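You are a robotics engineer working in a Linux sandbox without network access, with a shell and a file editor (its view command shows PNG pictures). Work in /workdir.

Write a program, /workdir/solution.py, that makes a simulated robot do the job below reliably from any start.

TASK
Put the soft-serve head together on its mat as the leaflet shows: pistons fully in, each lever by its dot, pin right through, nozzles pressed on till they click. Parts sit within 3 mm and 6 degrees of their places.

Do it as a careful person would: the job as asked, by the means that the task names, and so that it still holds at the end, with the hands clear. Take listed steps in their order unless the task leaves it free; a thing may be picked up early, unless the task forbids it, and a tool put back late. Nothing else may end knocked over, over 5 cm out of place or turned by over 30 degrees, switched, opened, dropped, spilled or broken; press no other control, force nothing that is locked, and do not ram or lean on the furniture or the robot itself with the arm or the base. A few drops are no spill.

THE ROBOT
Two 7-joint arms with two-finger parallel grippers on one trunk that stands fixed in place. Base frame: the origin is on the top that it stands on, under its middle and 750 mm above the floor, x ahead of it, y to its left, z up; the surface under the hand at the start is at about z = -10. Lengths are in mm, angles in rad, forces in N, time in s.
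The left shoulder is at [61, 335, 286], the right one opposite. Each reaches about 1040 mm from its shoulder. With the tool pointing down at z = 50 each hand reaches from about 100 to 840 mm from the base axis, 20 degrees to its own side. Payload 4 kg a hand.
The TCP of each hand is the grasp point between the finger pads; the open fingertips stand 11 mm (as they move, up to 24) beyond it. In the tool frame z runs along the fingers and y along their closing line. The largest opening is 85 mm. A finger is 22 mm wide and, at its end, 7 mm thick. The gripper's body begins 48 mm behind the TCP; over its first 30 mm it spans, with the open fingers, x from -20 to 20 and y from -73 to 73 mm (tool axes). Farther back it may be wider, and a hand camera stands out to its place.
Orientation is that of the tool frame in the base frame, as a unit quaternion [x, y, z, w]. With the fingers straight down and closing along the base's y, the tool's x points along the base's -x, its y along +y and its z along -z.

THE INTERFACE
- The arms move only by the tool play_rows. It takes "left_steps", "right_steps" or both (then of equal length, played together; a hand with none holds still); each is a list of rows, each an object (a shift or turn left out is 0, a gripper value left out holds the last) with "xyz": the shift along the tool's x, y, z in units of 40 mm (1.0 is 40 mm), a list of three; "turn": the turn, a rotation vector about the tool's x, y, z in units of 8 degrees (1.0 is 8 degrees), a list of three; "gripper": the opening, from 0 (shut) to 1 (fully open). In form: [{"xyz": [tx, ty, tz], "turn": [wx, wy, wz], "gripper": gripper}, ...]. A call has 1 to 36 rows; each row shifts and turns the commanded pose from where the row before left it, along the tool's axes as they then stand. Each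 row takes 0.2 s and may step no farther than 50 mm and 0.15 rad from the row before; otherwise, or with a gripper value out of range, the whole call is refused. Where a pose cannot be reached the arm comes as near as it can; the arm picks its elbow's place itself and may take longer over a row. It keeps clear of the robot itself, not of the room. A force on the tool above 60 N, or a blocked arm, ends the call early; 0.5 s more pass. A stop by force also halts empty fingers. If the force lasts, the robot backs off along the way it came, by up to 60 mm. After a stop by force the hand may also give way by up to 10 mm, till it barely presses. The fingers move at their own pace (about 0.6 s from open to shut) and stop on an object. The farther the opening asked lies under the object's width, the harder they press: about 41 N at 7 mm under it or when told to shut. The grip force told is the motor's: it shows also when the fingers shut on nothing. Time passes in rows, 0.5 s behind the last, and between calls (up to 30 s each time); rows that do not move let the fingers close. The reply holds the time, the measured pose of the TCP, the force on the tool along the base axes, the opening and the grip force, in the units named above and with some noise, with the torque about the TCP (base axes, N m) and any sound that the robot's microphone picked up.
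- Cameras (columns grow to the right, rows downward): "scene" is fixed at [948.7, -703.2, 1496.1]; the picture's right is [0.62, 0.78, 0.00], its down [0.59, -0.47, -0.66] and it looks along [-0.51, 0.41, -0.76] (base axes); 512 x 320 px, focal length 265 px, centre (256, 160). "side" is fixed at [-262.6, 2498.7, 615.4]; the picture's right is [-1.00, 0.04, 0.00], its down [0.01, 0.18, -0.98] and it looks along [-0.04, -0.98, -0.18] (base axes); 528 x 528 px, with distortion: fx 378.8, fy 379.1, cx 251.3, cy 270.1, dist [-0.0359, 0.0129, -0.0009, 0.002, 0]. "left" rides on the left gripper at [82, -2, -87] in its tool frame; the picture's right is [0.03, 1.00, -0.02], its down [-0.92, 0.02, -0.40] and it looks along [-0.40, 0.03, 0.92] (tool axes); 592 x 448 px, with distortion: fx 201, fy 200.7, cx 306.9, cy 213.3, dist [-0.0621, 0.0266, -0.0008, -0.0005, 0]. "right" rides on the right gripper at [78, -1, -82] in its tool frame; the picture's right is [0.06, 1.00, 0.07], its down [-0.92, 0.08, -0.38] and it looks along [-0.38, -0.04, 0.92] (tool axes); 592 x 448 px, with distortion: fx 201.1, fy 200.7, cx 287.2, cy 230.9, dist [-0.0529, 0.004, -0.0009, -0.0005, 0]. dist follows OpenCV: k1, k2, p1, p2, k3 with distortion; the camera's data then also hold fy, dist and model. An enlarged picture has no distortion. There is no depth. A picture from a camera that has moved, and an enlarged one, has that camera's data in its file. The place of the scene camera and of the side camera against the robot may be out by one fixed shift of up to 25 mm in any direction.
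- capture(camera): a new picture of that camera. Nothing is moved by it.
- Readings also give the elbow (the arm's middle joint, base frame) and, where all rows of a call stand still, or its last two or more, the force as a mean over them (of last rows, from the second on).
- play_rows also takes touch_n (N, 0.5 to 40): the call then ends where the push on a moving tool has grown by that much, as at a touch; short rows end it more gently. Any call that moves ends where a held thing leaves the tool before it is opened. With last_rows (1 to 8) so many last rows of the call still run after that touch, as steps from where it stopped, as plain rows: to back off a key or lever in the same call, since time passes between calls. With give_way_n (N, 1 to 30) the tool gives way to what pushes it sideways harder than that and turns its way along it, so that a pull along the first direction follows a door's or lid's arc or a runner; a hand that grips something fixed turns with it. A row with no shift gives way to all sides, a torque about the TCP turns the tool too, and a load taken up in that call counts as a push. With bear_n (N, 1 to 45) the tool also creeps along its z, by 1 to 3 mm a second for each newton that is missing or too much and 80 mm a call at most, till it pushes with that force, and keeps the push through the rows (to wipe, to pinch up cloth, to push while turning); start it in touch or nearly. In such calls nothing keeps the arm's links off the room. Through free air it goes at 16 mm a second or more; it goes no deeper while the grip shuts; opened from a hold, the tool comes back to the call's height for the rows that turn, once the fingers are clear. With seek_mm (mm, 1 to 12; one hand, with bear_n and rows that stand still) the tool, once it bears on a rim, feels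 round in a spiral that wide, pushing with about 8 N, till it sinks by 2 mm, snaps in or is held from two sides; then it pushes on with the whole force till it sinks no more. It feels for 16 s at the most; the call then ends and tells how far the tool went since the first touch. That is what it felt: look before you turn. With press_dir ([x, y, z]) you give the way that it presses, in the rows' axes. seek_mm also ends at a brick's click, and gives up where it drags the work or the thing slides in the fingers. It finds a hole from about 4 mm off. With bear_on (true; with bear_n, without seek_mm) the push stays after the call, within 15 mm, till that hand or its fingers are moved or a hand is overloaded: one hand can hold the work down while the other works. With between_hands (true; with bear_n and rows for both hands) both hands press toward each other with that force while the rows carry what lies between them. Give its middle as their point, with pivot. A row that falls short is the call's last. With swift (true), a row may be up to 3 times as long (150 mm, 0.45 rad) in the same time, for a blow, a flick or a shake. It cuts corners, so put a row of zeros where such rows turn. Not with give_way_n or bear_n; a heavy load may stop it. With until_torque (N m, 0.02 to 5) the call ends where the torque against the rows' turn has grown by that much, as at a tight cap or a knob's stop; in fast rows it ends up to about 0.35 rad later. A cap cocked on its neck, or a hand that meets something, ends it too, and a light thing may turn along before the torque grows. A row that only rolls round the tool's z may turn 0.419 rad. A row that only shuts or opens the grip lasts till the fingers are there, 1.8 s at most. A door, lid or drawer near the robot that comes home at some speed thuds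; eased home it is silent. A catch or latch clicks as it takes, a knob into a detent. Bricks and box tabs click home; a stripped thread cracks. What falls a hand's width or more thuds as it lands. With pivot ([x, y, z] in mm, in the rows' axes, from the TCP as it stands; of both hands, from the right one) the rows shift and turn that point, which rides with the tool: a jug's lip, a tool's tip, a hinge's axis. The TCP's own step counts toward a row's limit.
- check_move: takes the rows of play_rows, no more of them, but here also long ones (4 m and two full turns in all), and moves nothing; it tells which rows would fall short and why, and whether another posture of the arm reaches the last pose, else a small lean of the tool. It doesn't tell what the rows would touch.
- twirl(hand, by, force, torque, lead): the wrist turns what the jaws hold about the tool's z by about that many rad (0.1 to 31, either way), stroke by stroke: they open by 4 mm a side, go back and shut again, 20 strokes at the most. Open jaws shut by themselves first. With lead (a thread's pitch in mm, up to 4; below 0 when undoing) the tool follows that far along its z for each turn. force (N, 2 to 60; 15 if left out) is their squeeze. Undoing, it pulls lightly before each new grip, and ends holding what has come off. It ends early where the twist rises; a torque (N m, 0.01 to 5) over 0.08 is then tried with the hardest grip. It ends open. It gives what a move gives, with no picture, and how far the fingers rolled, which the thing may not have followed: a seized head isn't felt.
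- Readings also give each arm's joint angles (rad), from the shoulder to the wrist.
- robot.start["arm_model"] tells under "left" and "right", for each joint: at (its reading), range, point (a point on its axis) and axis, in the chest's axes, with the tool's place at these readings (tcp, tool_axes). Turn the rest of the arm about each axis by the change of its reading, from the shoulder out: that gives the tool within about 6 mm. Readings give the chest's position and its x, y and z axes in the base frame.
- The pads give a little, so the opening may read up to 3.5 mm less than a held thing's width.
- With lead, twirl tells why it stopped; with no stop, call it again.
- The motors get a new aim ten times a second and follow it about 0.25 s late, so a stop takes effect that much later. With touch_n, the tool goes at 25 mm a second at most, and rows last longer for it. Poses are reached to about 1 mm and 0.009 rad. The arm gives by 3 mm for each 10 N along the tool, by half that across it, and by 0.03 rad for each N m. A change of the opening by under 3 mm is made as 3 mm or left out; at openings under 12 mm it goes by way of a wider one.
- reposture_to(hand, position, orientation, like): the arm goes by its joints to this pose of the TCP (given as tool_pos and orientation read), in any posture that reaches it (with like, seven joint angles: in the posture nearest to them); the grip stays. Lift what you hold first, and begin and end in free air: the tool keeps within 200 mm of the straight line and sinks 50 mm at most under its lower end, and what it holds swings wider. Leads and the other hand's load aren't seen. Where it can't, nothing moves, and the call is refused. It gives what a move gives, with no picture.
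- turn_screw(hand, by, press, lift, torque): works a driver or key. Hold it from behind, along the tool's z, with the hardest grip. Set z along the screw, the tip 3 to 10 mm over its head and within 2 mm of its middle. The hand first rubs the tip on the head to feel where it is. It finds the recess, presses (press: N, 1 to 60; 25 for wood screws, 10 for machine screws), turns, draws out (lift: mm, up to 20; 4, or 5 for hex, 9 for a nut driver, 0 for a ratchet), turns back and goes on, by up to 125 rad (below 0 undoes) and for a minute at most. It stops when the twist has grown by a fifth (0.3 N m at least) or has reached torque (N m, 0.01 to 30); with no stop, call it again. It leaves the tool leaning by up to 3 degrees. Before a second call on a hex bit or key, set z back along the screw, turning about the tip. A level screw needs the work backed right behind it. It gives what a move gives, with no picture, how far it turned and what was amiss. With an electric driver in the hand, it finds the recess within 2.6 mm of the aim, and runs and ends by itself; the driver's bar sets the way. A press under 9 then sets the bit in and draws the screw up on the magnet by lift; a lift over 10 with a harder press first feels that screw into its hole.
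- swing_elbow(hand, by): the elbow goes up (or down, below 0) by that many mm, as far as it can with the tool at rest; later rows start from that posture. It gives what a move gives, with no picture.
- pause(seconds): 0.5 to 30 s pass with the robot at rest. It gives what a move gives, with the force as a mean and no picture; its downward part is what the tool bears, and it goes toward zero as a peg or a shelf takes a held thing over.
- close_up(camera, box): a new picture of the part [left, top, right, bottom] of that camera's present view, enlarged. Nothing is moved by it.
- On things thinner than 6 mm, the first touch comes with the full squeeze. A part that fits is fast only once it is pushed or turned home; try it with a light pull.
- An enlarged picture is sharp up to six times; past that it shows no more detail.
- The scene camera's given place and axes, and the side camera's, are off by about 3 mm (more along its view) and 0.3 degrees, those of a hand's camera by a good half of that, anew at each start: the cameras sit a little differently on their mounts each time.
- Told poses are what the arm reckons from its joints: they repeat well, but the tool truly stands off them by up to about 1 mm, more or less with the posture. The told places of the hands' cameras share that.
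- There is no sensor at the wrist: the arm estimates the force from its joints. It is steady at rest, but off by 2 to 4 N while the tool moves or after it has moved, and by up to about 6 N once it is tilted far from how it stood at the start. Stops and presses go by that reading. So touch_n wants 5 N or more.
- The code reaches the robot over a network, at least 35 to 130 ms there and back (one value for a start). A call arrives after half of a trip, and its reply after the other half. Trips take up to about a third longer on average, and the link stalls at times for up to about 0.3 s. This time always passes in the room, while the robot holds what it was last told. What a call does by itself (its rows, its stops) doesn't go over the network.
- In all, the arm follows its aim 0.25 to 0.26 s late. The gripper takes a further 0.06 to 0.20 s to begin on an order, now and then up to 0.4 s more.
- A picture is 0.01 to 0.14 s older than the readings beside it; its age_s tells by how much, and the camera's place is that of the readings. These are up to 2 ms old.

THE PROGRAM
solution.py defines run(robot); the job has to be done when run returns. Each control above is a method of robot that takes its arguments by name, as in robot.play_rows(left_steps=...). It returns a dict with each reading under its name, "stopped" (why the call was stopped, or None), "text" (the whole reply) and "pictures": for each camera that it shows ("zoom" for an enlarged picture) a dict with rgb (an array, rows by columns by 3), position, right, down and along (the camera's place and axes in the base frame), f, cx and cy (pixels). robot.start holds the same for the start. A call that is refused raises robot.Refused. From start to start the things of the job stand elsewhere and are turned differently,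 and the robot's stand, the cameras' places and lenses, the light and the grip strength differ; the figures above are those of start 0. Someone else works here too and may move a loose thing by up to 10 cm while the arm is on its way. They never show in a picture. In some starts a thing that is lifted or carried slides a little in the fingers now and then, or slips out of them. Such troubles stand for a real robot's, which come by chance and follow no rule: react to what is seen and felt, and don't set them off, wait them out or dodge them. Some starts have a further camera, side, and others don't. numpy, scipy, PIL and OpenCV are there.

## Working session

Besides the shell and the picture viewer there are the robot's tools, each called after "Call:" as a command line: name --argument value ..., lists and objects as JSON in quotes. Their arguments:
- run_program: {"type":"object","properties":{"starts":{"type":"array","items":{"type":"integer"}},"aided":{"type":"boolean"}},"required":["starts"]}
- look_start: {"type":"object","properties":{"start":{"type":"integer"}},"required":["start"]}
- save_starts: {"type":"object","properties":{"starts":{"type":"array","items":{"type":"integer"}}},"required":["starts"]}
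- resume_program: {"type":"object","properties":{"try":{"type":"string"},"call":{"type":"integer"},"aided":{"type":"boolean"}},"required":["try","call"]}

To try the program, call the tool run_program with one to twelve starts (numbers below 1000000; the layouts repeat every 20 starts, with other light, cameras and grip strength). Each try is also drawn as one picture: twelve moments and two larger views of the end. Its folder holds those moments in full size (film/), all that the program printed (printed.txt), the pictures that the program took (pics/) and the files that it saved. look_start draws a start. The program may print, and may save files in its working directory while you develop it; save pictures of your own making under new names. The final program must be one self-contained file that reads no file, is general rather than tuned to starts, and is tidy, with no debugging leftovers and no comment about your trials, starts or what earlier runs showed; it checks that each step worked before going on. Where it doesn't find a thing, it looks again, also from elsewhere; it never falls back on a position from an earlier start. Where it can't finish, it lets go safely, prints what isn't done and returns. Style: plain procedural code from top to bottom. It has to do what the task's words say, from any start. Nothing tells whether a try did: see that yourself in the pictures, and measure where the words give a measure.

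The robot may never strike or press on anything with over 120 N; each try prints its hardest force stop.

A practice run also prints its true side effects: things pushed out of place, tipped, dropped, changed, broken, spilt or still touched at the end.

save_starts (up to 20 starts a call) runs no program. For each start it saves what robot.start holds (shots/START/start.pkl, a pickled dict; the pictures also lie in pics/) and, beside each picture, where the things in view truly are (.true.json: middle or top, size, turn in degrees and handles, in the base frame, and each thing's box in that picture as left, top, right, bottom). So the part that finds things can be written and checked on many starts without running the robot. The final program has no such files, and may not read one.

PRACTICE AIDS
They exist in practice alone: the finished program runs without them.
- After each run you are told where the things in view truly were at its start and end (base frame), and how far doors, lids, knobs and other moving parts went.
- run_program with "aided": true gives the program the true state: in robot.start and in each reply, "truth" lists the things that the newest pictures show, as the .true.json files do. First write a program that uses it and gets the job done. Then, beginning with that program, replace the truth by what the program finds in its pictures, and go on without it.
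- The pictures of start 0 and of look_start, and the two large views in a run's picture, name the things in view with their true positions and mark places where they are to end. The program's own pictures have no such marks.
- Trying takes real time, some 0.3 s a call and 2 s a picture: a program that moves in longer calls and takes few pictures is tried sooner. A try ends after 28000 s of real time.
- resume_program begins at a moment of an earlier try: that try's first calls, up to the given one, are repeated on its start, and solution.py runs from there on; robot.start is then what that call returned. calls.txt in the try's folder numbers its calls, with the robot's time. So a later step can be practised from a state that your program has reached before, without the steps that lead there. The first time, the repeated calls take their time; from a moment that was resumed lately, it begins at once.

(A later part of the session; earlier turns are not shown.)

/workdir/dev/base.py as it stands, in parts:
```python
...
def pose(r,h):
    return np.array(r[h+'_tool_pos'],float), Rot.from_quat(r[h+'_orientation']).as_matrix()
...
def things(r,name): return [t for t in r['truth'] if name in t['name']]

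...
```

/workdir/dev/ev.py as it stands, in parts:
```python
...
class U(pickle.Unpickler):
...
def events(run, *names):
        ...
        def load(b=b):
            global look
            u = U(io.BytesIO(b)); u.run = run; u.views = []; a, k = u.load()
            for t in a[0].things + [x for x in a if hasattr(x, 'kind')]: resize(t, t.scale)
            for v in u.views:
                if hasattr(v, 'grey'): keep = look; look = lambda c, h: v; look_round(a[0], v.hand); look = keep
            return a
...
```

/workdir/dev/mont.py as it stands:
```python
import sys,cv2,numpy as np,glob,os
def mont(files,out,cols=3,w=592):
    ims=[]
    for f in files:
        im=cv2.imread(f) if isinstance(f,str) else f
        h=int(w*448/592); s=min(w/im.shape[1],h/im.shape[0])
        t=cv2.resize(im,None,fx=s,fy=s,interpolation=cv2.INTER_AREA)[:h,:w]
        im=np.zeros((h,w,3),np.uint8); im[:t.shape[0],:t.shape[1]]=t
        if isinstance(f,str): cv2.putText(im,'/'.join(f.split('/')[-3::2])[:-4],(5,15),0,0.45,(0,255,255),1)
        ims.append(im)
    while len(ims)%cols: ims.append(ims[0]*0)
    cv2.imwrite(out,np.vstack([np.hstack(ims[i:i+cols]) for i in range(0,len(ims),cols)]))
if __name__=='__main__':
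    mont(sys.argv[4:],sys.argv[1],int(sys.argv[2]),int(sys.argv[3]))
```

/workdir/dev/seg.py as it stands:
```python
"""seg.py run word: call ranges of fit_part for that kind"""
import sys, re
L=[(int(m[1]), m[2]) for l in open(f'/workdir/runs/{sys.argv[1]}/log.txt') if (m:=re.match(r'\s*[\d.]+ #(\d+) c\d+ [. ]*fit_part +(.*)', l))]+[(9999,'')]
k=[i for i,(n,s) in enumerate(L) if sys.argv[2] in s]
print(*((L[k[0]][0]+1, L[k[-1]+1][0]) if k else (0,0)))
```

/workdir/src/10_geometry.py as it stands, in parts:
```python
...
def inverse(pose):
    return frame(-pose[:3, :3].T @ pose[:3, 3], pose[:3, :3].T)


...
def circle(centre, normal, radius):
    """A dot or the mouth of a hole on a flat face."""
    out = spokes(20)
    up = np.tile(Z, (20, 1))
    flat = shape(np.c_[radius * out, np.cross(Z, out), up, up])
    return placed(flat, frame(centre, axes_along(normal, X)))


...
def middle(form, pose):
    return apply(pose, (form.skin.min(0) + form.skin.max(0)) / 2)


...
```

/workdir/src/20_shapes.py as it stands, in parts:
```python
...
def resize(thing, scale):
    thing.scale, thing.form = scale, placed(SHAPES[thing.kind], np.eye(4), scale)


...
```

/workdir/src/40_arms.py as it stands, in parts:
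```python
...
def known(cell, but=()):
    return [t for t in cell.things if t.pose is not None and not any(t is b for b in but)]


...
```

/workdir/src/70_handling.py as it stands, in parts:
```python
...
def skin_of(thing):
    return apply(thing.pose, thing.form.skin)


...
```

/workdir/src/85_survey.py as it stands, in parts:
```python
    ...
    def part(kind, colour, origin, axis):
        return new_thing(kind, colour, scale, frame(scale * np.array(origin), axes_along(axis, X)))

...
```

```bash
cd /workdir && python dev/lg.py 024_start130 514 760 'stand_aside|recognise \D*[012]?\d%' | cut -c1-170 | head -150
```

```text
816 #514 f block 0.60 g1 moved [0.1 -0.7 0.1] 0deg err[0.1 -0.3 0.1] 
816 #514 f piston 0.71 g1 moved [0.1 0.7 -0.2] 0.3deg err[0.6 0.3 1.1] seat[0 0.3 0.7] tilt[0.3 -0.1]
816 #514 f piston NO 0.71 g45 err[0.6 0.3 1.1] seat[0 0.3 0.7] tilt[0.3 -0.1]
816 #514 f piston 0.67 g1 moved [-0.1 0.5 0] 0.2deg err[0.3 0.1 1.2] seat[-0.1 0.2 0.5] tilt[0 -0.2]
816 #514 f piston NO 0.69 g45 err[0.3 0.1 1.2] seat[-0.1 0.2 0.5] tilt[0 -0.2]
816 #514 f piston 0.66 g1 moved [0 0.3 0] 0.4deg err[0.3 0 1.2] seat[0.2 0.2 0.3] tilt[-0.3 -0.2]
816 #514 f piston NO 0.66 g45 err[0.3 0 1.2] seat[0.2 0.2 0.3] tilt[-0.3 -0.2]
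816 #514 f stopper 0.65 g1 moved [0.2 -0.1 -0.6] 0.1deg err[0.3 -0.4 -0.1] seat[0.2 -0.2 -0.6] tilt[0 0.1]
816 #514 f stopper NO 0.63 g13 err[0.3 -0.4 -0.1] seat[0.2 -0.2 -0.6] tilt[0 0.1]
816 #514 f stopper 0.58 g1 moved [-0.3 -0.4 -0.2] 1.1deg err[-0.3 -0.7 0.3] seat[-0.7 -0.2 -0.2] tilt[1 -0.4]
816 #514 f stopper NO 0.58 g13 err[-0.3 -0.7 0.3] seat[-0.7 -0.2 -0.2] tilt[1 -0.4]
816 #514 f brown lever 0.47 g1 moved [-0.1 0.2 -0.1] 0.9deg err[-0.2 -0.2 -0.6] seat[-0.1 0.2 -0.1] tilt[-0.1 0] roll-0.9
816 #514 f brown lever NO 0.48 g14 err[-0.2 -0.2 -0.6] seat[-0.1 0.2 -0.1] tilt[-0.1 0] roll-0.9
816 #514 f yellow lever 0.54 g1 moved [0 0.1 0] 0.3deg err[-0.2 -0.2 -0.5] seat[0 0.2 0] tilt[0 -0.2] roll-0.3
816 #514 f yellow lever NO 0.54 g14 err[-0.2 -0.2 -0.5] seat[0 0.2 0] tilt[0 -0.2] roll-0.3
816 #514 f pink lever 0.54 g1 moved [0.1 -2.2 0.1] 1.9deg err[-0.2 0.6 -0.4] seat[0.1 -2.1 0] tilt[-0.1 -0.1] roll1.9
816 #514 f pink lever NO 0.54 g14 err[-0.2 0.6 -0.4] seat[0.1 -2.1 0] tilt[-0.1 -0.1] roll1.9
816 #514 fit_part pin 
816 #514 pick_up pin 
816 #514 best_pick pin -> {hand=left tool=<[14.9 0 81.4] z[-1 0 0.3] x[-0.3 0 -1]> width=5.6 opening=21.6}
834 #518 f pin 0.55 g9 err[0 -0.3 -0.9] 
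    39.5/-1/z1
839 #522 close_on left pin -> True
839 #522 grab left 5.5
840 #524 f pin 0.55 g1 moved [-0.6 -0.1 -0.2] 0.1deg err[-0.6 0.1 -0.1] 
840 #524 insert  left pin 
840 #525 REFUSED reposture_to it found no way there; nothing moved (array([0.4, 0.7, 0.5, 1.8, -0.6, 0.6, -2.5]), array([0.2, 0.7, -0.3, 1,
840 #526 TEXT reposture_to heard: thud / stopped (left hand): the held thing left the tool; the commanded pose is now the measured one
848 #526 LOSE the pin slipped out of the fingers
848 #526 withdraw 
848 #526 fit_part pin 
848 #526 find_again pin 
855 #528 search  [pin] [691.46 150.92 1
864 #539 recognise pin 47% [533, 539] <[815.7 141.8 2] z[-1 -0.3 0] x[0 0 1]> err[0.8 0.6 0.6]
864 #539 pick_up pin 
864 #539 best_pick pin -> {hand=left tool=<[18.5 0 162.8] z[-1 0 0] x[0 0 -1]> width=16.1 opening=32.1}
881 #542 f pin 0.62 g9 err[0.5 0.8 -0.1] 
    28.4/4/z6
885 #546 close_on left pin -> True
885 #546 grab left 15.9
887 #548 f pin NO 0.26 g1 moved [0 0 0] 0deg err[-0.8 1.6 0.2] 
887 #548 f pin 0.31 g833 err[3.6 2.2 44] 
887 #548 insert  left pin 
889 #550 REFUSED reposture_to it found no way there; nothing moved (array([0.4, 0.9, 0, 1, 0, 1.2, -0.6]), array([0.2 , 1.2, -0.3, 0.5, 0, 
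895 #552 TEXT reposture_to heard: thud / stopped (left hand): the held thing left the tool; the commanded pose is now the measured one
897 #552 LOSE the pin slipped out of the fingers
897 #552 withdraw 
897 #552 fit_part pin 
897 #552 look_over list12 
905 #557 f block 0.61 g1 moved [-0.2 -0.2 0] 0deg err[-0.1 -0.5 0.1] 
905 #557 f piston 0.71 g1 moved [0.2 0.7 -0.2] 0.2deg err[0.5 0.1 1] seat[0.2 0.4 0.6] tilt[0.1 -0.2]
905 #557 f piston NO 0.72 g45 err[0.5 0.1 1] seat[0.2 0.4 0.6] tilt[0.1 -0.2]
905 #557 f piston 0.69 g1 moved [-0.1 0.4 0] 0.2deg err[0.1 -0.1 1.2] seat[0.1 0.2 0.4] tilt[-0.1 -0.2]
905 #557 f piston NO 0.69 g45 err[0.1 -0.1 1.2] seat[0.1 0.2 0.4] tilt[-0.1 -0.2]
905 #557 f piston 0.66 g1 moved [-0.1 0.3 0] 0.2deg err[0 -0.3 1.2] seat[0.1 0 0.3] tilt[-0.2 0]
905 #557 f piston NO 0.66 g45 err[0 -0.3 1.2] seat[0.1 0 0.3] tilt[-0.2 0]
905 #557 f stopper 0.65 g1 moved [0.2 -0.1 -0.8] 0.2deg err[0.1 -0.6 -0.3] seat[0.1 -0.2 -0.8] tilt[0.1 0.1]
905 #557 f stopper NO 0.64 g13 err[0.1 -0.6 -0.3] seat[0.1 -0.2 -0.8] tilt[0.1 0.1]
905 #557 f stopper 0.63 g1 moved [-0.3 -0.2 -1] 0.5deg err[-0.5 -0.7 -0.5] seat[-0.5 -0.2 -1] tilt[0.6 0]
905 #557 f stopper NO 0.61 g13 err[-0.5 -0.7 -0.5] seat[-0.5 -0.2 -1] tilt[0.6 0]
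905 #557 f brown lever 0.48 g1 moved [0.1 0.2 -0.1] 1.5deg err[-0.2 -0.4 -0.6] seat[0 0.1 0] tilt[-0.1 0] roll-1.5
905 #557 f brown lever NO 0.48 g14 err[-0.2 -0.4 -0.6] seat[0 0.1 0] tilt[-0.1 0] roll-1.5
905 #557 f yellow lever 0.57 g1 moved [0 0 0] 0.6deg err[-0.5 -0.5 -0.5] seat[-0.1 0.1 0] tilt[0.1 -0.2] roll-0.5
905 #557 f yellow lever NO 0.57 g14 err[-0.5 -0.5 -0.5] seat[-0.1 0.1 0] tilt[0.1 -0.2] roll-0.5
905 #557 f pink lever 0.55 g1 moved [0 -2.2 0.2] 1.6deg err[-0.5 0.3 -0.4] seat[0 -2.2 0.2] tilt[-0.1 -0.1] roll1.6
905 #557 f pink lever NO 0.55 g14 err[-0.5 0.3 -0.4] seat[0 -2.2 0.2] tilt[-0.1 -0.1] roll1.6
905 #557 f pin NO 0.10 g
905 #557 f pin NO 0.05 g
917 #562 f block 0.56 g1 moved [0.4 0.3 0] 0.1deg err[0.2 -0.2 0.1] 
917 #562 f pin NO 0.07 g
917 #562 f pin NO 0.03 g
931 #568 f block 0.70 g1 moved [-0.5 -0.3 0] 0deg err[-0.3 -0.5 0.1] 
931 #568 f pin NO 0.19 g
931 #568 f pin NO 0.30 g
931 #568 find_again pin 
940 #570 search  [pin] [774.52 -46.04 1
948 #580 recognise pin 48% [573, 580] <[780.2 -154.6 3.4] z[0.1 1 0] x[0 0 1]> err[1.3 -0.3 0.8]
948 #580 pick_up pin 
948 #580 best_pick pin -> None
948 #580 clear_beside pin 
948 #580 LOSE the pin lies where the fingers can't get at it
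948 #580 withdraw 
948 #580 fit_part pin 
948 #580 look_over list12 
955 #584 f block 0.58 g1 moved [0.7 0.3 -0.2] 0.1deg err[0.4 -0.2 -0.1] 
955 #584 f piston 0.67 g1 moved [0.2 0.7 -0.2] 0.4deg err[1 0.4 0.8] seat[-0.1 0.1 0.7] tilt[0.4 0.1]
955 #584 f piston NO 0.67 g45 err[1 0.4 0.8] seat[-0.1 0.1 0.7] tilt[0.4 0.1]
955 #584 f piston 0.66 g1 moved [0 0.5 -0.1] 0deg err[0.8 0.2 0.9] seat[0.1 0 0.5] tilt[0 0]
955 #584 f piston NO 0.66 g45 err[0.8 0.2 0.9] seat[0.1 0 0.5] tilt[0 0]
955 #584 f piston 0.65 g1 moved [-0.1 0.3 -0.1] 0.2deg err[0.6 0.1 0.9] seat[0.1 0.1 0.3] tilt[-0.2 0]
955 #584 f piston NO 0.64 g45 err[0.6 0.1 0.9] seat[0.1 0.1 0.3] tilt[-0.2 0]
955 #584 f stopper 0.62 g1 moved [0.2 -0.2 -0.5] 0.3deg err[0.8 -0.4 -0.2] seat[0.1 -0.2 -0.5] tilt[0.3 -0.1]
955 #584 f stopper NO 0.62 g13 err[0.8 -0.4 -0.2] seat[0.1 -0.2 -0.5] tilt[0.3 -0.1]
955 #584 f stopper 0.60 g1 moved [-0.4 -0.2 -1] 0.7deg err[0.1 -0.3 -0.8] seat[-0.6 -0.1 -1] tilt[0.7 0]
955 #584 f stopper NO 0.60 g13 err[0.1 -0.3 -0.8] seat[-0.6 -0.1 -1] tilt[0.7 0]
955 #584 f brown lever 0.46 g1 moved [0 0.3 -0.2] 0.7deg err[0.2 0.1 -1] seat[-0.1 0.2 -0.2] tilt[0 0.2] roll-0.7
955 #584 f brown lever NO 0.45 g14 err[0.2 0.1 -1] seat[-0.1 0.2 -0.2] tilt[0 0.2] roll-0.7
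955 #584 f yellow lever 0.49 g1 moved [0 0.2 -0.1] 0.6deg err[0.1 0 -0.8] seat[0 0.2 -0.1] tilt[-0.1 -0.1] roll-0.6
955 #584 f yellow lever NO 0.49 g14 err[0.1 0 -0.8] seat[0 0.2 -0.1] tilt[-0.1 -0.1] roll-0.6
955 #584 f pink lever 0.52 g1 moved [-0.1 -2 0] 1.8deg err[0 0.8 -0.8] seat[-0.1 -2 -0.1] tilt[0 0] roll1.8
955 #584 f pink lever NO 0.51 g14 err[0 0.8 -0.8] seat[-0.1 -2 -0.1] tilt[0 0] roll1.8
955 #584 f pin NO 0.08 g
955 #584 f pin NO 0.06 g
963 #588 f block 0.59 g1 moved [0 0.1 -0.1] 0.1deg err[0.4 -0.1 0] 
963 #588 f pin NO 0.22 g
963 #588 f pin NO 0.19 g
976 #596 f block 0.64 g1 moved [-0.3 -0.3 0.1] 0.1deg err[0.2 -0.4 0.2] 
976 #596 f pin NO 0.19 g
976 #596 f pin NO 0.28 g
976 #596 find_again pin 
983 #598 search  [pin] [784.27 -69.3   
990 #606 recognise pin 48% [602, 606] <[780.4 -154.4 3.3] z[0.1 1 0] x[0 0 1]> err[1.5 -0.1 0.8]
990 #606 pick_up pin 
990 #606 best_pick pin -> None
990 #606 clear_beside pin 
990 #606 LOSE the pin lies where the fingers can't get at it
990 #606 withdraw 
990 #606 fit_part pin 
990 #606 look_over list12 
998 #610 f block 0.57 g1 moved [0.2 0.1 0] 0deg err[0.3 -0.3 0.1] 
998 #610 f piston 0.68 g1 moved [0.1 0.7 -0.2] 0.4deg err[0.8 0.3 1] seat[-0.2 0.1 0.7] tilt[0.4 0.1]
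998 #610 f piston NO 0.68 g45 err[0.8 0.3 1] seat[-0.2 0.1 0.7] tilt[0.4 0.1]
998 #610 f piston 0.65 g1 moved [-0.1 0.5 -0.1] 0.1deg err[0.6 0.2 1.1] seat[0 0.2 0.5] tilt[0 -0.1]
998 #610 f piston NO 0.66 g45 err[0.6 0.2 1.1] seat[0 0.2 0.5] tilt[0 -0.1]
998 #610 f piston 0.65 g1 moved [0 0.4 0] 0.3deg err[0.6 0.1 1.1] seat[0.3 0 0.4] tilt[-0.3 0]
998 #610 f piston NO 0.64 g45 err[0.6 0.1 1.1] seat[0.3 0 0.4] tilt[-0.3 0]
998 #610 f stopper 0.62 g1 moved [0.2 -0.1 -0.3] 0.3deg err[0.6 -0.5 0.1] seat[0.1 -0.1 -0.3] tilt[0.3 -0.1]
998 #610 f stopper NO 0.62 g13 err[0.6 -0.5 0.1] seat[0.1 -0.1 -0.3] tilt[0.3 -0.1]
998 #610 f stopper 0.56 g1 moved [-0.4 -0.2 -0.9] 0.7deg err[0 -0.5 -0.4] seat[-0.6 -0.1 -0.9] tilt[0.7 -0.1]
998 #610 f stopper NO 0.56 g13 err[0 -0.5 -0.4] seat[-0.6 -0.1 -0.9] tilt[0.7 -0.1]
998 #610 f brown lever 0.45 g1 moved [-0.1 0.3 -0.2] 0.8deg err[0.1 -0.1 -0.8] seat[-0.1 0.2 -0.2] tilt[0 0.2] roll-0.7
998 #610 f brown lever NO 0.46 g14 err[0.1 -0.1 -0.8] seat[-0.1 0.2 -0.2] tilt[0 0.2] roll-0.7
998 #610 f yellow lever 0.49 g1 moved [0 0.2 0] 0.6deg err[0 -0.2 -0.6] seat[-0.1 0.2 -0.1] tilt[-0.1 -0.1] roll-0.6
998 #610 f yellow lever NO 0.49 g14 err[0 -0.2 -0.6] seat[-0.1 0.2 -0.1] tilt[-0.1 -0.1] roll-0.6
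998 #610 f pink lever 0.52 g1 moved [0 -2 0] 1.7deg err[-0.1 0.7 -0.6] seat[0 -2 0] tilt[-0.1 -0.1] roll1.7
998 #610 f pink lever NO 0.52 g14 err[-0.1 0.7 -0.6] seat[0 -2 0] tilt[-0.1 -0.1] roll1.7
998 #610 f pin NO 0.10 g
998 #610 f pin NO 0.05 g
1006 #614 f block 0.59 g1 moved [-0.2 0.5 -0.2] 0.1deg err[0.2 0.2 -0.1] 
1006 #614 f pin NO 0.21 g
1006 #614 f pin NO 0.22 g
1019 #622 f block 0.64 g1 moved [0 -0.7 0.1] 0.1deg err[0.2 -0.6 0.1] 
1019 #622 f pin NO 0.18 g
1019 #622 f pin NO 0.29 g
1019 #622 find_again pin 
1026 #624 search  [pin] [784.5  -69.11  
1044 #638 recognise pin 31% [628, 638] <[774.9 -151.4 1] z[0 1 0.1] x[0.1 -0.1 1]> err[-4.4 2.8 1.5]
1044 #638 pick_up pin 
1044 #638 best_pick pin -> {hand=left tool=<[20.1 -5.4 166.8] z[-0.8 0.2 -0.5] x[0.5 -0.1 -0.9]> width=16.1 opening=32.1}
1064 #641 f pin 0.46 g9 err[0 -0.2 1.7] 
```

```bash
cd /workdir && python dev/lg.py 024_start130 638 760 'stand_aside|recognise \D*[012]?\d%|follow (block|piston|stopper|\w+ lever)|follow pin False 0.[0-2]\d \S+ \S+$' | cut -c1-200 | head -70; sed -n 518,530p runs/024_start130/calls.txt | cut -c1-250
```

```text
1044 #638 recognise pin 31% [628, 638] <[774.9 -151.4 1] z[0 1 0.1] x[0.1 -0.1 1]> err[-4.4 2.8 1.5]
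1044 #638 pick_up pin 
1044 #638 best_pick pin -> {hand=left tool=<[20.1 -5.4 166.8] z[-0.8 0.2 -0.5] x[0.5 -0.1 -0.9]> width=16.1 opening=32.1}
1064 #641 f pin 0.46 g9 err[0 -0.2 1.7] 
    27.9/0/z2
1069 #645 close_on left pin -> True
1069 #645 grab left 15.9
1070 #647 f pin 0.49 g1 moved [-0.1 0.4 -0.6] 0.8deg err[-0.2 0.4 1.7] 
1070 #647 hand_over left pin 
1070 #648 TEXT reposture_to heard: thud
1083 #649 TEXT reposture_to stopped (left hand): the held thing left the tool; the commanded pose is now the measured one
1084 #649 LOSE the pin slipped out of the fingers
1084 #649 withdraw 
1084 #649 fit_part pin 
1084 #649 look_over list12 
1115 #665 find_again pin 
1125 #667 search  [pin] [780.49 -69.07 1
1132 #675 recognise pin 46% [671, 675] <[783.1 -154.6 -1.3] z[0.1 1 0] x[0 0 1]> err[1.3 0.5 -1.8]
1132 #675 pick_up pin 
1132 #675 best_pick pin -> None
1132 #675 clear_beside pin 
1132 #675 LOSE the pin lies where the fingers can't get at it
1132 #675 withdraw 
1132 #675 fit_part pin 
1132 #675 look_over list12 
1162 #691 find_again pin 
1168 #693 search  [pin] [790.28 -69.53  
1176 #704 recognise pin 50% [697, 704] <[782.1 -155.3 4.1] z[0.1 1 0] x[0 0 1]> err[0.7 -0.2 1.3]
1176 #704 pick_up pin 
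1176 #704 best_pick pin -> {hand=left tool=<[22.7 -6.1 162.8] z[-1 0.3 0] x[0 0 -1]> width=16.1 opening=25.1}
1196 #707 f pin 0.56 g9 err[-0.1 -0.3 1.3] 
    -83.9/0/y-1
1201 #711 close_on left pin -> True
1201 #711 grab left 15.5
1203 #713 f pin 0.60 g1 moved [0.3 0.6 0.1] 0.1deg err[0.5 0.3 0.4] 
1203 #713 hand_over left pin 
1214 #715 TEXT reposture_to heard: thud / stopped (left hand): the held thing left the tool; the commanded pose is now the measured one
1216 #715 LOSE the pin slipped out of the fingers
1216 #715 withdraw 
1216 #715 fit_part pin 
1216 #715 find_again pin 
1222 #717 search  [pin] [781.01 -63.48 2
1229 #728 recognise pin 47% [721, 728] <[789.9 -150.9 2.8] z[0.1 1 0] x[0 0 1]> err[0.8 -0.3 0.4]
1229 #728 pick_up pin 
1229 #728 best_pick pin -> {hand=right tool=<[22.7 -6.1 85.4] z[-1 0.3 0] x[0 0 -1]> width=5.6 opening=11.6}
1242 #731 f pin 0.49 g9 err[0 -1.4 0.6] 
    28.1/1/z0
1247 #735 close_on right pin -> True
1247 #735 grab right 5.2
1249 #737 f pin 0.35 g1 moved [-0.1 1 -0.4] 0.6deg err[0.3 -0.1 0] 
1249 #737 f pin NO 0.42 g833 err[0.3 -0.1 0] 
1249 #737 hand_over right pin 
1253 #739 REFUSED reposture_to it found no way there; nothing moved (array([0.4, 0.8, 0, 0.5, 0, 1.4, -2.1]), array([0.5, 0.7, 0 , 1.9, -1.9
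1270 #744 f pin 0.37 g1 moved [-0.2 -0.5 0.3] 1.3deg err[0 -0.5 0.3] 
1270 #744 f pin NO 0.39 g833 err[0 -0.5 0.3] 
    -21.5/-0/y2
1274 #747 TEXT play_rows stopped in row 1 (right hand): the held thing left the tool; the commanded pose is now the measured one
1275 #747 LOSE the pin slipped out of the fingers
1275 #747 withdraw 
518 833.7 s close_up
519 835.0 s play_rows
520 836.0 s play_rows
521 837.4 s play_rows
522 838.6 s play_rows
523 840.0 s play_rows
524 840.1 s close_up
525 847.8 s reposture_to
526 851.0 s reposture_to
527 854.8 s reposture_to
528 858.6 s reposture_to
529 860.0 s play_rows
530 860.1 s capture
```

View /workdir/runs/024_start130/film.png

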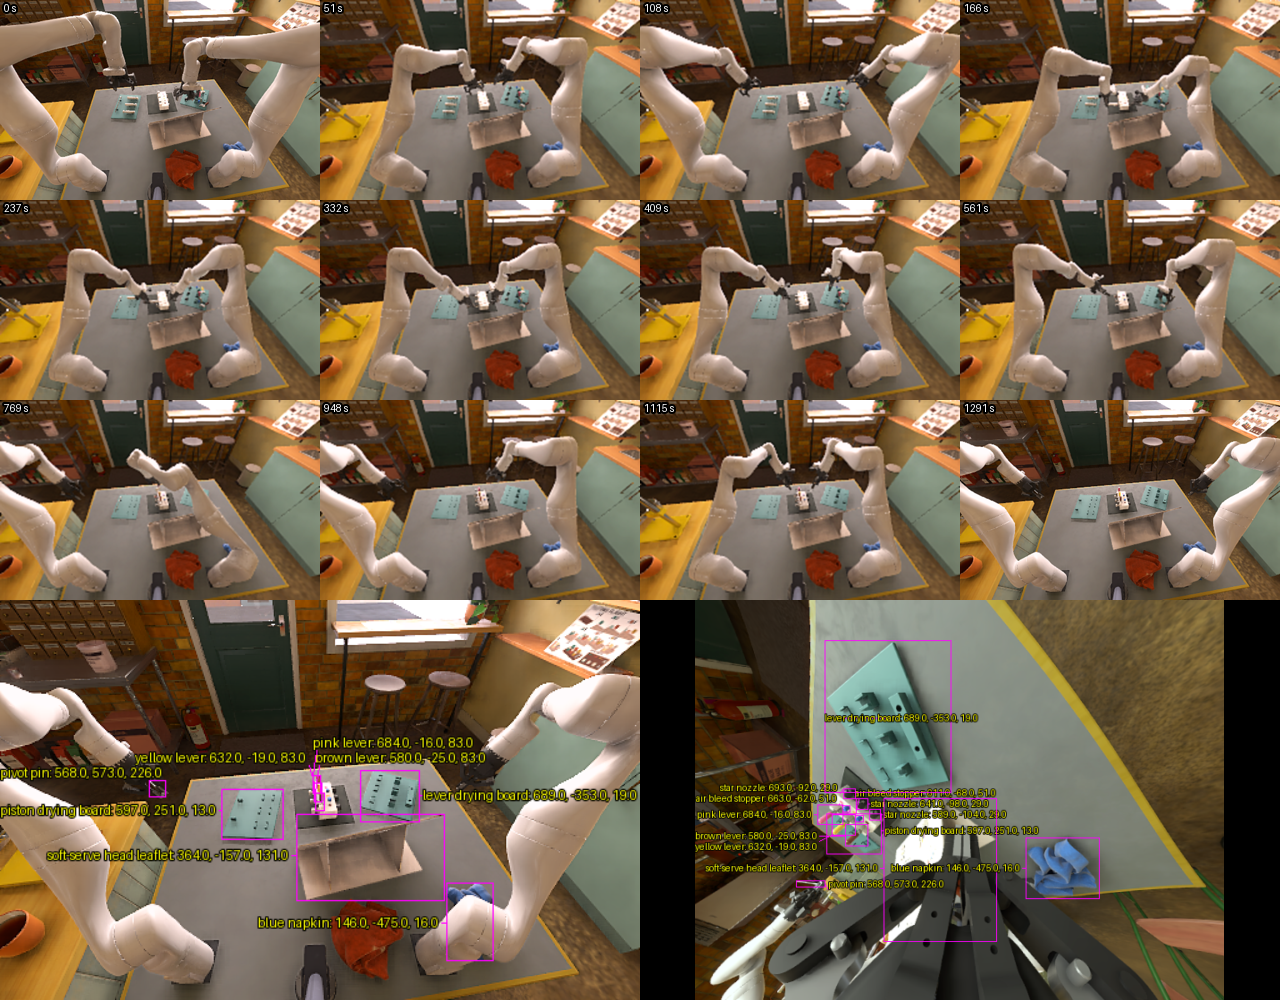

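```bash
cd /workdir && python dev/lg.py 024_start131 $(python dev/seg.py 024_start131 pink) 'stand_aside|recognise \D*[012]?\d%' | cut -c1-200 | head -24; grep -h "best_pick  pin\|grab .* 1[56]\.[0-9]*$" runs/02[14]*/log.txt | grep pin | sed 's/.*->//' | cut -c1-140
```

```text
698 #439 search  [pink lever] [ 689.5  
704 #445 recognise pink lever 54% [442, 445] <[676.9 -402.1 13.5] z[0.6 0.8 0] x[0.1 -0.1 -1]> err[0.6 -0.1 0.1]
704 #445 pick_up pink lever 
704 #445 best_pick pink lever -> None
704 #445 clear_beside pink lever 
704 #445 LOSE the pink lever lies where the fingers can't get at it
704 #445 withdraw 
704 #445 fit_part pink lever 
704 #445 find_again pink lever 
718 #447 search  [pink lever] [ 689.58 
724 #453 recognise pink lever 54% [450, 453] <[677 -401.8 13.1] z[0.6 0.8 0] x[0.1 -0.1 -1]> err[0.6 0.1 -0.3]
724 #453 pick_up pink lever 
724 #453 best_pick pink lever -> None
724 #453 clear_beside pink lever 
724 #453 LOSE the pink lever lies where the fingers can't get at it
724 #453 withdraw 
724 #453 fit_part pink lever 
724 #453 find_again pink lever 
738 #455 search  [pink lever] [ 689.62 
744 #461 recognise pink lever 54% [458, 461] <[676.7 -401.9 13.6] z[0.6 0.8 0] x[0.1 -0.1 -1]> err[0.4 0 -0.1]
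744 #461 pick_up pink lever 
744 #461 best_pick pink lever -> None
744 #461 clear_beside pink lever 
744 #461 LOSE the pink lever lies where the fingers can't get at it
 {hand=right tool=<[ 0.  22.9 17.6] z[ 0. -1.  0.] x[ 0.  0. -1.]> width=11.13 opening=20.13}
 {hand=right tool=<[ 4.5 35.9  2.4] z[-0.26 -0.97  0.  ] x[ 0.97 -0.26  0.  ]> width=35.49 opening=51.49}
 {hand=left tool=<[ 20.8   5.6 155.4] z[-0.97 -0.26 -0.  ] x[ 0.  0. -1.]> width=15.35 opening=31.35}
 {hand=right tool=<[ 0.   0.  77.2] z[ 0.  0. -1.] x[-0.26  0.97  0.  ]> width=15.90 opening=31.90}
 {hand=left tool=<[20.7  0.  99.2] z[-0.97  0.    0.26] x[-0.26  0.   -0.97]> width=5.24 opening=21.24}
 {hand=right tool=<[ 0.  18.5 67.7] z[-0. -1. -0.] x[-0. -0.  1.]> width=17.43 opening=33.43}
 {hand=left tool=<[22.7  0.  81.1] z[-0.97  0.    0.26] x[-0.26  0.   -0.97]> width=5.74 opening=21.74}
 {hand=left tool=<[22.7  0.  81.1] z[-0.97  0.    0.26] x[-0.26  0.   -0.97]> width=5.74 opening=21.74}
 {hand=left tool=<[22.7  0.  81.1] z[-0.97  0.    0.26] x[-0.26  0.   -0.97]> width=5.74 opening=21.74}
 {hand=left tool=<[22.7  0.  81.1] z[-0.97  0.    0.26] x[-0.26  0.   -0.97]> width=5.74 opening=21.74}
 {hand=left tool=<[22.7  0.  81.1] z[-0.97  0.    0.26] x[-0.26  0.   -0.97]> width=5.74 opening=21.74}
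 {hand=left tool=<[22.7  0.  81.1] z[-0.97  0.    0.26] x[-0.26  0.   -0.97]> width=5.74 opening=21.74}
 {hand=left tool=<[22.7  0.  81.1] z[-0.97  0.    0.26] x[-0.26  0.   -0.97]> width=5.74 opening=21.74}
 {hand=left tool=<[22.7  0.  81.1] z[-0.97  0.    0.26] x[-0.26  0.   -0.97]> width=5.74 opening=21.74}
 {hand=right tool=<[-20.3   0.   77.9] z[ 0.87 -0.   -0.5 ] x[-0.5   0.   -0.87]> width=17.03 opening=33.03}
 {hand=left tool=<[18.5  0.  62.1] z[-1.  0. -0.] x[ 0.  0. -1.]> width=5.61 opening=21.61}
 {hand=right tool=<[ 0.   0.  77.1] z[ 0.  0. -1.] x[ 0.26 -0.97  0.  ]> width=15.86 opening=31.86}
 {hand=left tool=<[21.5  0.  57.8] z[-1.  0. -0.] x[ 0.  0. -1.]> width=5.22 opening=21.22}
 {hand=right tool=<[ -0.  -13.4  49.1] z[ 0.    0.87 -0.5 ] x[-0.   -0.5  -0.87]> width=17.58 opening=33.58}
 {hand=right tool=<[ -0.  -13.4  49.1] z[ 0.    0.87 -0.5 ] x[-0.   -0.5  -0.87]> width=17.58 opening=33.58}
 {hand=left tool=<[18.5  0.  64.1] z[-1.  0. -0.] x[ 0.  0. -1.]> width=5.79 opening=21.79}
 {hand=right tool=<[-20.7  -5.6  41.1] z[ 0.97  0.26 -0.  ] x[-0. -0. -1.]> width=17.49 opening=23.49}
 {hand=right tool=<[20.7  5.6 63.8] z[-0.97 -0.26 -0.  ] x[ 0.  0. -1.]> width=5.76 opening=21.76}
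 {hand=right tool=<[ 0.  15.5 42.6] z[-0. -1. -0.] x[-0. -0.  1.]> width=18.09 opening=34.09}
 {hand=left tool=<[20.7  0.  84.9] z[-0.97  0.    0.26] x[0.26 0.   0.97]> width=5.96 opening=21.96}
 {hand=left tool=<[-3.5  2.  85.2] z[ 0.22 -0.13 -0.97] x[ 0.84 -0.48  0.26]> width=18.09 opening=34.09}
 {hand=left tool=<[15.   0.  86.5] z[-0.97  0.    0.26] x[-0.26  0.   -0.97]> width=5.96 opening=21.96}
 {hand=left tool=<[ 0.   4.  82.3] z[-0.   -0.26 -0.97] x[ 0.    0.97 -0.26]> width=17.35 opening=33.35}
 {hand=left tool=<[14.9  0.  82.8] z[-0.97  0.    0.26] x[-0.26  0.   -0.97]> width=5.72 opening=21.72}
 {hand=left tool=<[-3.4 12.6 80.7] z[ 0.18 -0.68 -0.71] x[-0.18  0.68 -0.71]> width=17.43 opening=33.43}
 {hand=left tool=<[14.9  0.  83.1] z[-0.97  0.    0.26] x[-0.26  0.   -0.97]> width=5.74 opening=21.74}
 {hand=right tool=<[-3.9  6.7 79.7] z[ 0.25 -0.43 -0.87] x[ 0.43 -0.75  0.5 ]> width=17.09 opening=33.09}
 {hand=left tool=<[14.9  0.  81.4] z[-0.97  0.    0.26] x[-0.26  0.   -0.97]> width=5.63 opening=21.63}
 {hand=left tool=<[ 18.5   0.  162.8] z[-1.  0. -0.] x[ 0.  0. -1.]> width=16.08 opening=32.08}
 None
 None
 {hand=left tool=<[ 20.1  -5.4 166.8] z[-0.84  0.22 -0.5 ] x[ 0.48 -0.13 -0.87]> width=16.08 opening=32.08}
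 None
 {hand=left tool=<[ 22.7  -6.1 162.8] z[-0.97  0.26 -0.  ] x[ 0. -0. -1.]> width=16.08 opening=25.08}
 {hand=right tool=<[22.7 -6.1 85.4] z[-0.97  0.26 -0.  ] x[ 0. -0. -1.]> width=5.63 opening=11.63}
 None
 None
 None
 None
 None
 None
 None
 None
 {hand=right tool=<[-20.   20.6 -13.5] z[1. 0. 0.] x[ 0.  0. -1.]> width=7.47 opening=23.47}
 {hand=left tool=<[14.9  0.  75.4] z[-0.97  0.    0.26] x[-0.26  0.   -0.97]> width=5.23 opening=21.23}
 {hand=right tool=<[ 0.  39.  -3.7] z[ 0. -1.  0.] x[ 0.  0. -1.]> width=10.79 opening=26.79}
 {hand=right tool=<[ 0.  39.  -3.7] z[ 0. -1.  0.] x[ 0.  0. -1.]> width=10.79 opening=26.79}
 {hand=right tool=<[ 0.  18.5 37.2] z[-0. -1. -0.] x[ 0.  0. -1.]> width=15.81 opening=31.81}
 {hand=left tool=<[ 17.9   4.8 150.7] z[-0.97 -0.26 -0.  ] x[ 0.  0. -1.]> width=14.88 opening=30.88}
 {hand=right tool=<[21.5  0.  52.2] z[-1.  0. -0.] x[-0.  0.  1.]> width=16.75 opening=32.75}
 {hand=right tool=<[21.5  0.  52.2] z[-1.  0. -0.] x[-0.  0.  1.]> width=16.75 opening=32.75}
 {hand=left tool=<[ 14.9   0.  106.3] z[-0.97  0.    0.26] x[-0.26  0.   -0.97]> width=5.52 opening=21.52}
 {hand=left tool=<[-3.5 -2.  79.8] z[ 0.22  0.13 -0.97] x[-0.84 -0.48 -0.26]> width=16.70 opening=32.70}
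 {hand=left tool=<[14.9  0.  79.5] z[-0.97  0.    0.26] x[-0.26  0.   -0.97]> width=5.50 opening=21.50}
 {hand=right tool=<[-19.1   0.   72.7] z[ 0.71 -0.   -0.71] x[-0.71  0.   -0.71]> width=16.35 opening=32.35}
 {hand=left tool=<[14.9  0.  77.8] z[-0.97  0.    0.26] x[-0.26  0.   -0.97]> width=5.39 opening=21.39}
 {hand=right tool=<[-19.1   0.   76.1] z[ 0.71 -0.   -0.71] x[ 0.71 -0.    0.71]> width=17.24 opening=33.24}
 {hand=right tool=<[14.4  3.9 82.2] z[-0.93 -0.25  0.26] x[-0.25 -0.07 -0.97]> width=5.68 opening=21.68}
 {hand=left tool=<[20.7  0.  80.7] z[-0.97  0.    0.26] x[0.26 0.   0.97]> width=5.68 opening=14.68}
```

```bash
cd /workdir && ls runs/024_start131/o044*.jpg; python dev/mont.py v/a.jpg 2 592 runs/024_start131/o0442.jpg runs/024_start131/o0445.jpg
```

```text
runs/024_start131/o0442.jpg
runs/024_start131/o0445.jpg
```

View /workdir/v/a.jpg

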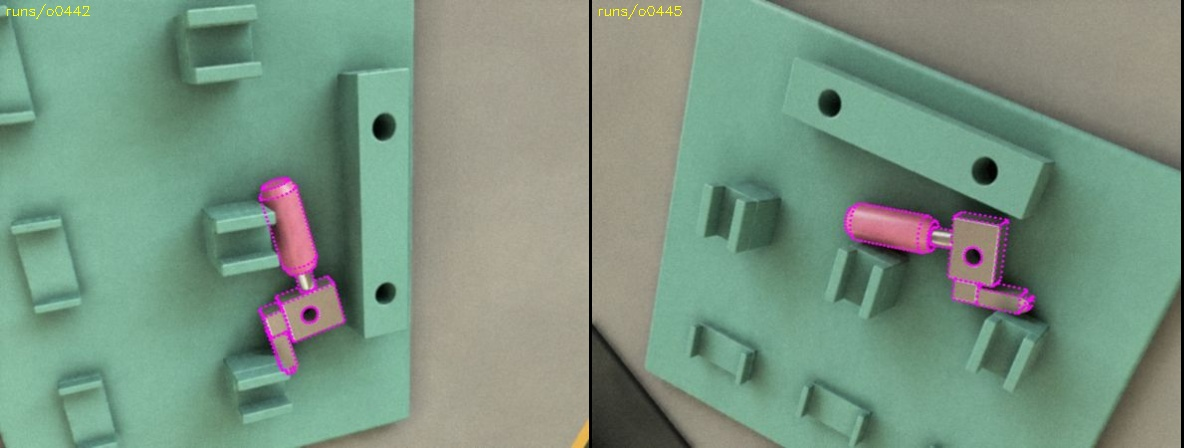

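```bash
cd /workdir && cat > dev/plan.py <<'E'
from ev import *
def plan(cell, part, extra=(), half=90, k=3):
    c = middle(part.form, part.pose); im = np.full((2*half*k, 2*half*k, 3), 255, np.uint8)
    px = lambda P: np.int32((np.c_[P[:, 0] - c[0], c[1] - P[:, 1]] + half) * k)
    for t in known(cell):
        P = skin_of(t); P = P[P[:, 2] > cell.table + (11.5 if 'board' in t.kind else 0)]
        for p in px(P): cv2.circle(im, tuple(map(int, p)), 1, (255, 0, 255) if t is part else (0, 128, 0) if 'board' in t.kind else (200, 0, 0), -1)
    for P in extra:
        for p in px(P): cv2.circle(im, tuple(map(int, p)), 1, (0, 0, 0), -1)
    for g in range(0, 2*half, 10): im[g*k, :6] = 0; im[:6, g*k] = 0
    return im
if __name__ == '__main__':
    ims = []
    e = [e for e in events('024_start131', 'best_pick') if e.n == 445][0]; cell, part = e.load(); ims.append(plan(cell, part))
    b = cell.things[-1]; print(inverse(b.pose) @ part.pose, b.scale, cell.table, b.pose[:3, 3])
    d = pickle.load(open('/workdir/dev/cells/9', 'rb'))
    for t, (k, c, s, p) in zip(cell.things, d['things']): resize(t, s); t.pose = p
    cell.table = d['table']; ims.append(plan(cell, cell.parts[8])); print(inverse(b.pose) @ cell.parts[8].pose)
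    cv2.imwrite('/workdir/v/a.png', np.hstack(ims))
E
python dev/plan.py
```

```text
[[  0.03  -0.23   0.97 -52.11]
 [ -0.09   0.97   0.23 -51.32]
 [ -1.    -0.1    0.01  18.13]
 [  0.     0.     0.     1.  ]] 0.966819196563278 -3.7023501764915303 [ 687.59 -329.7    -4.64]
[[ -0.08   0.84  -0.53 -42.22]
 [  0.06  -0.53  -0.85 -26.67]
 [ -1.    -0.1   -0.01  19.87]
 [  0.     0.     0.     1.  ]]
```

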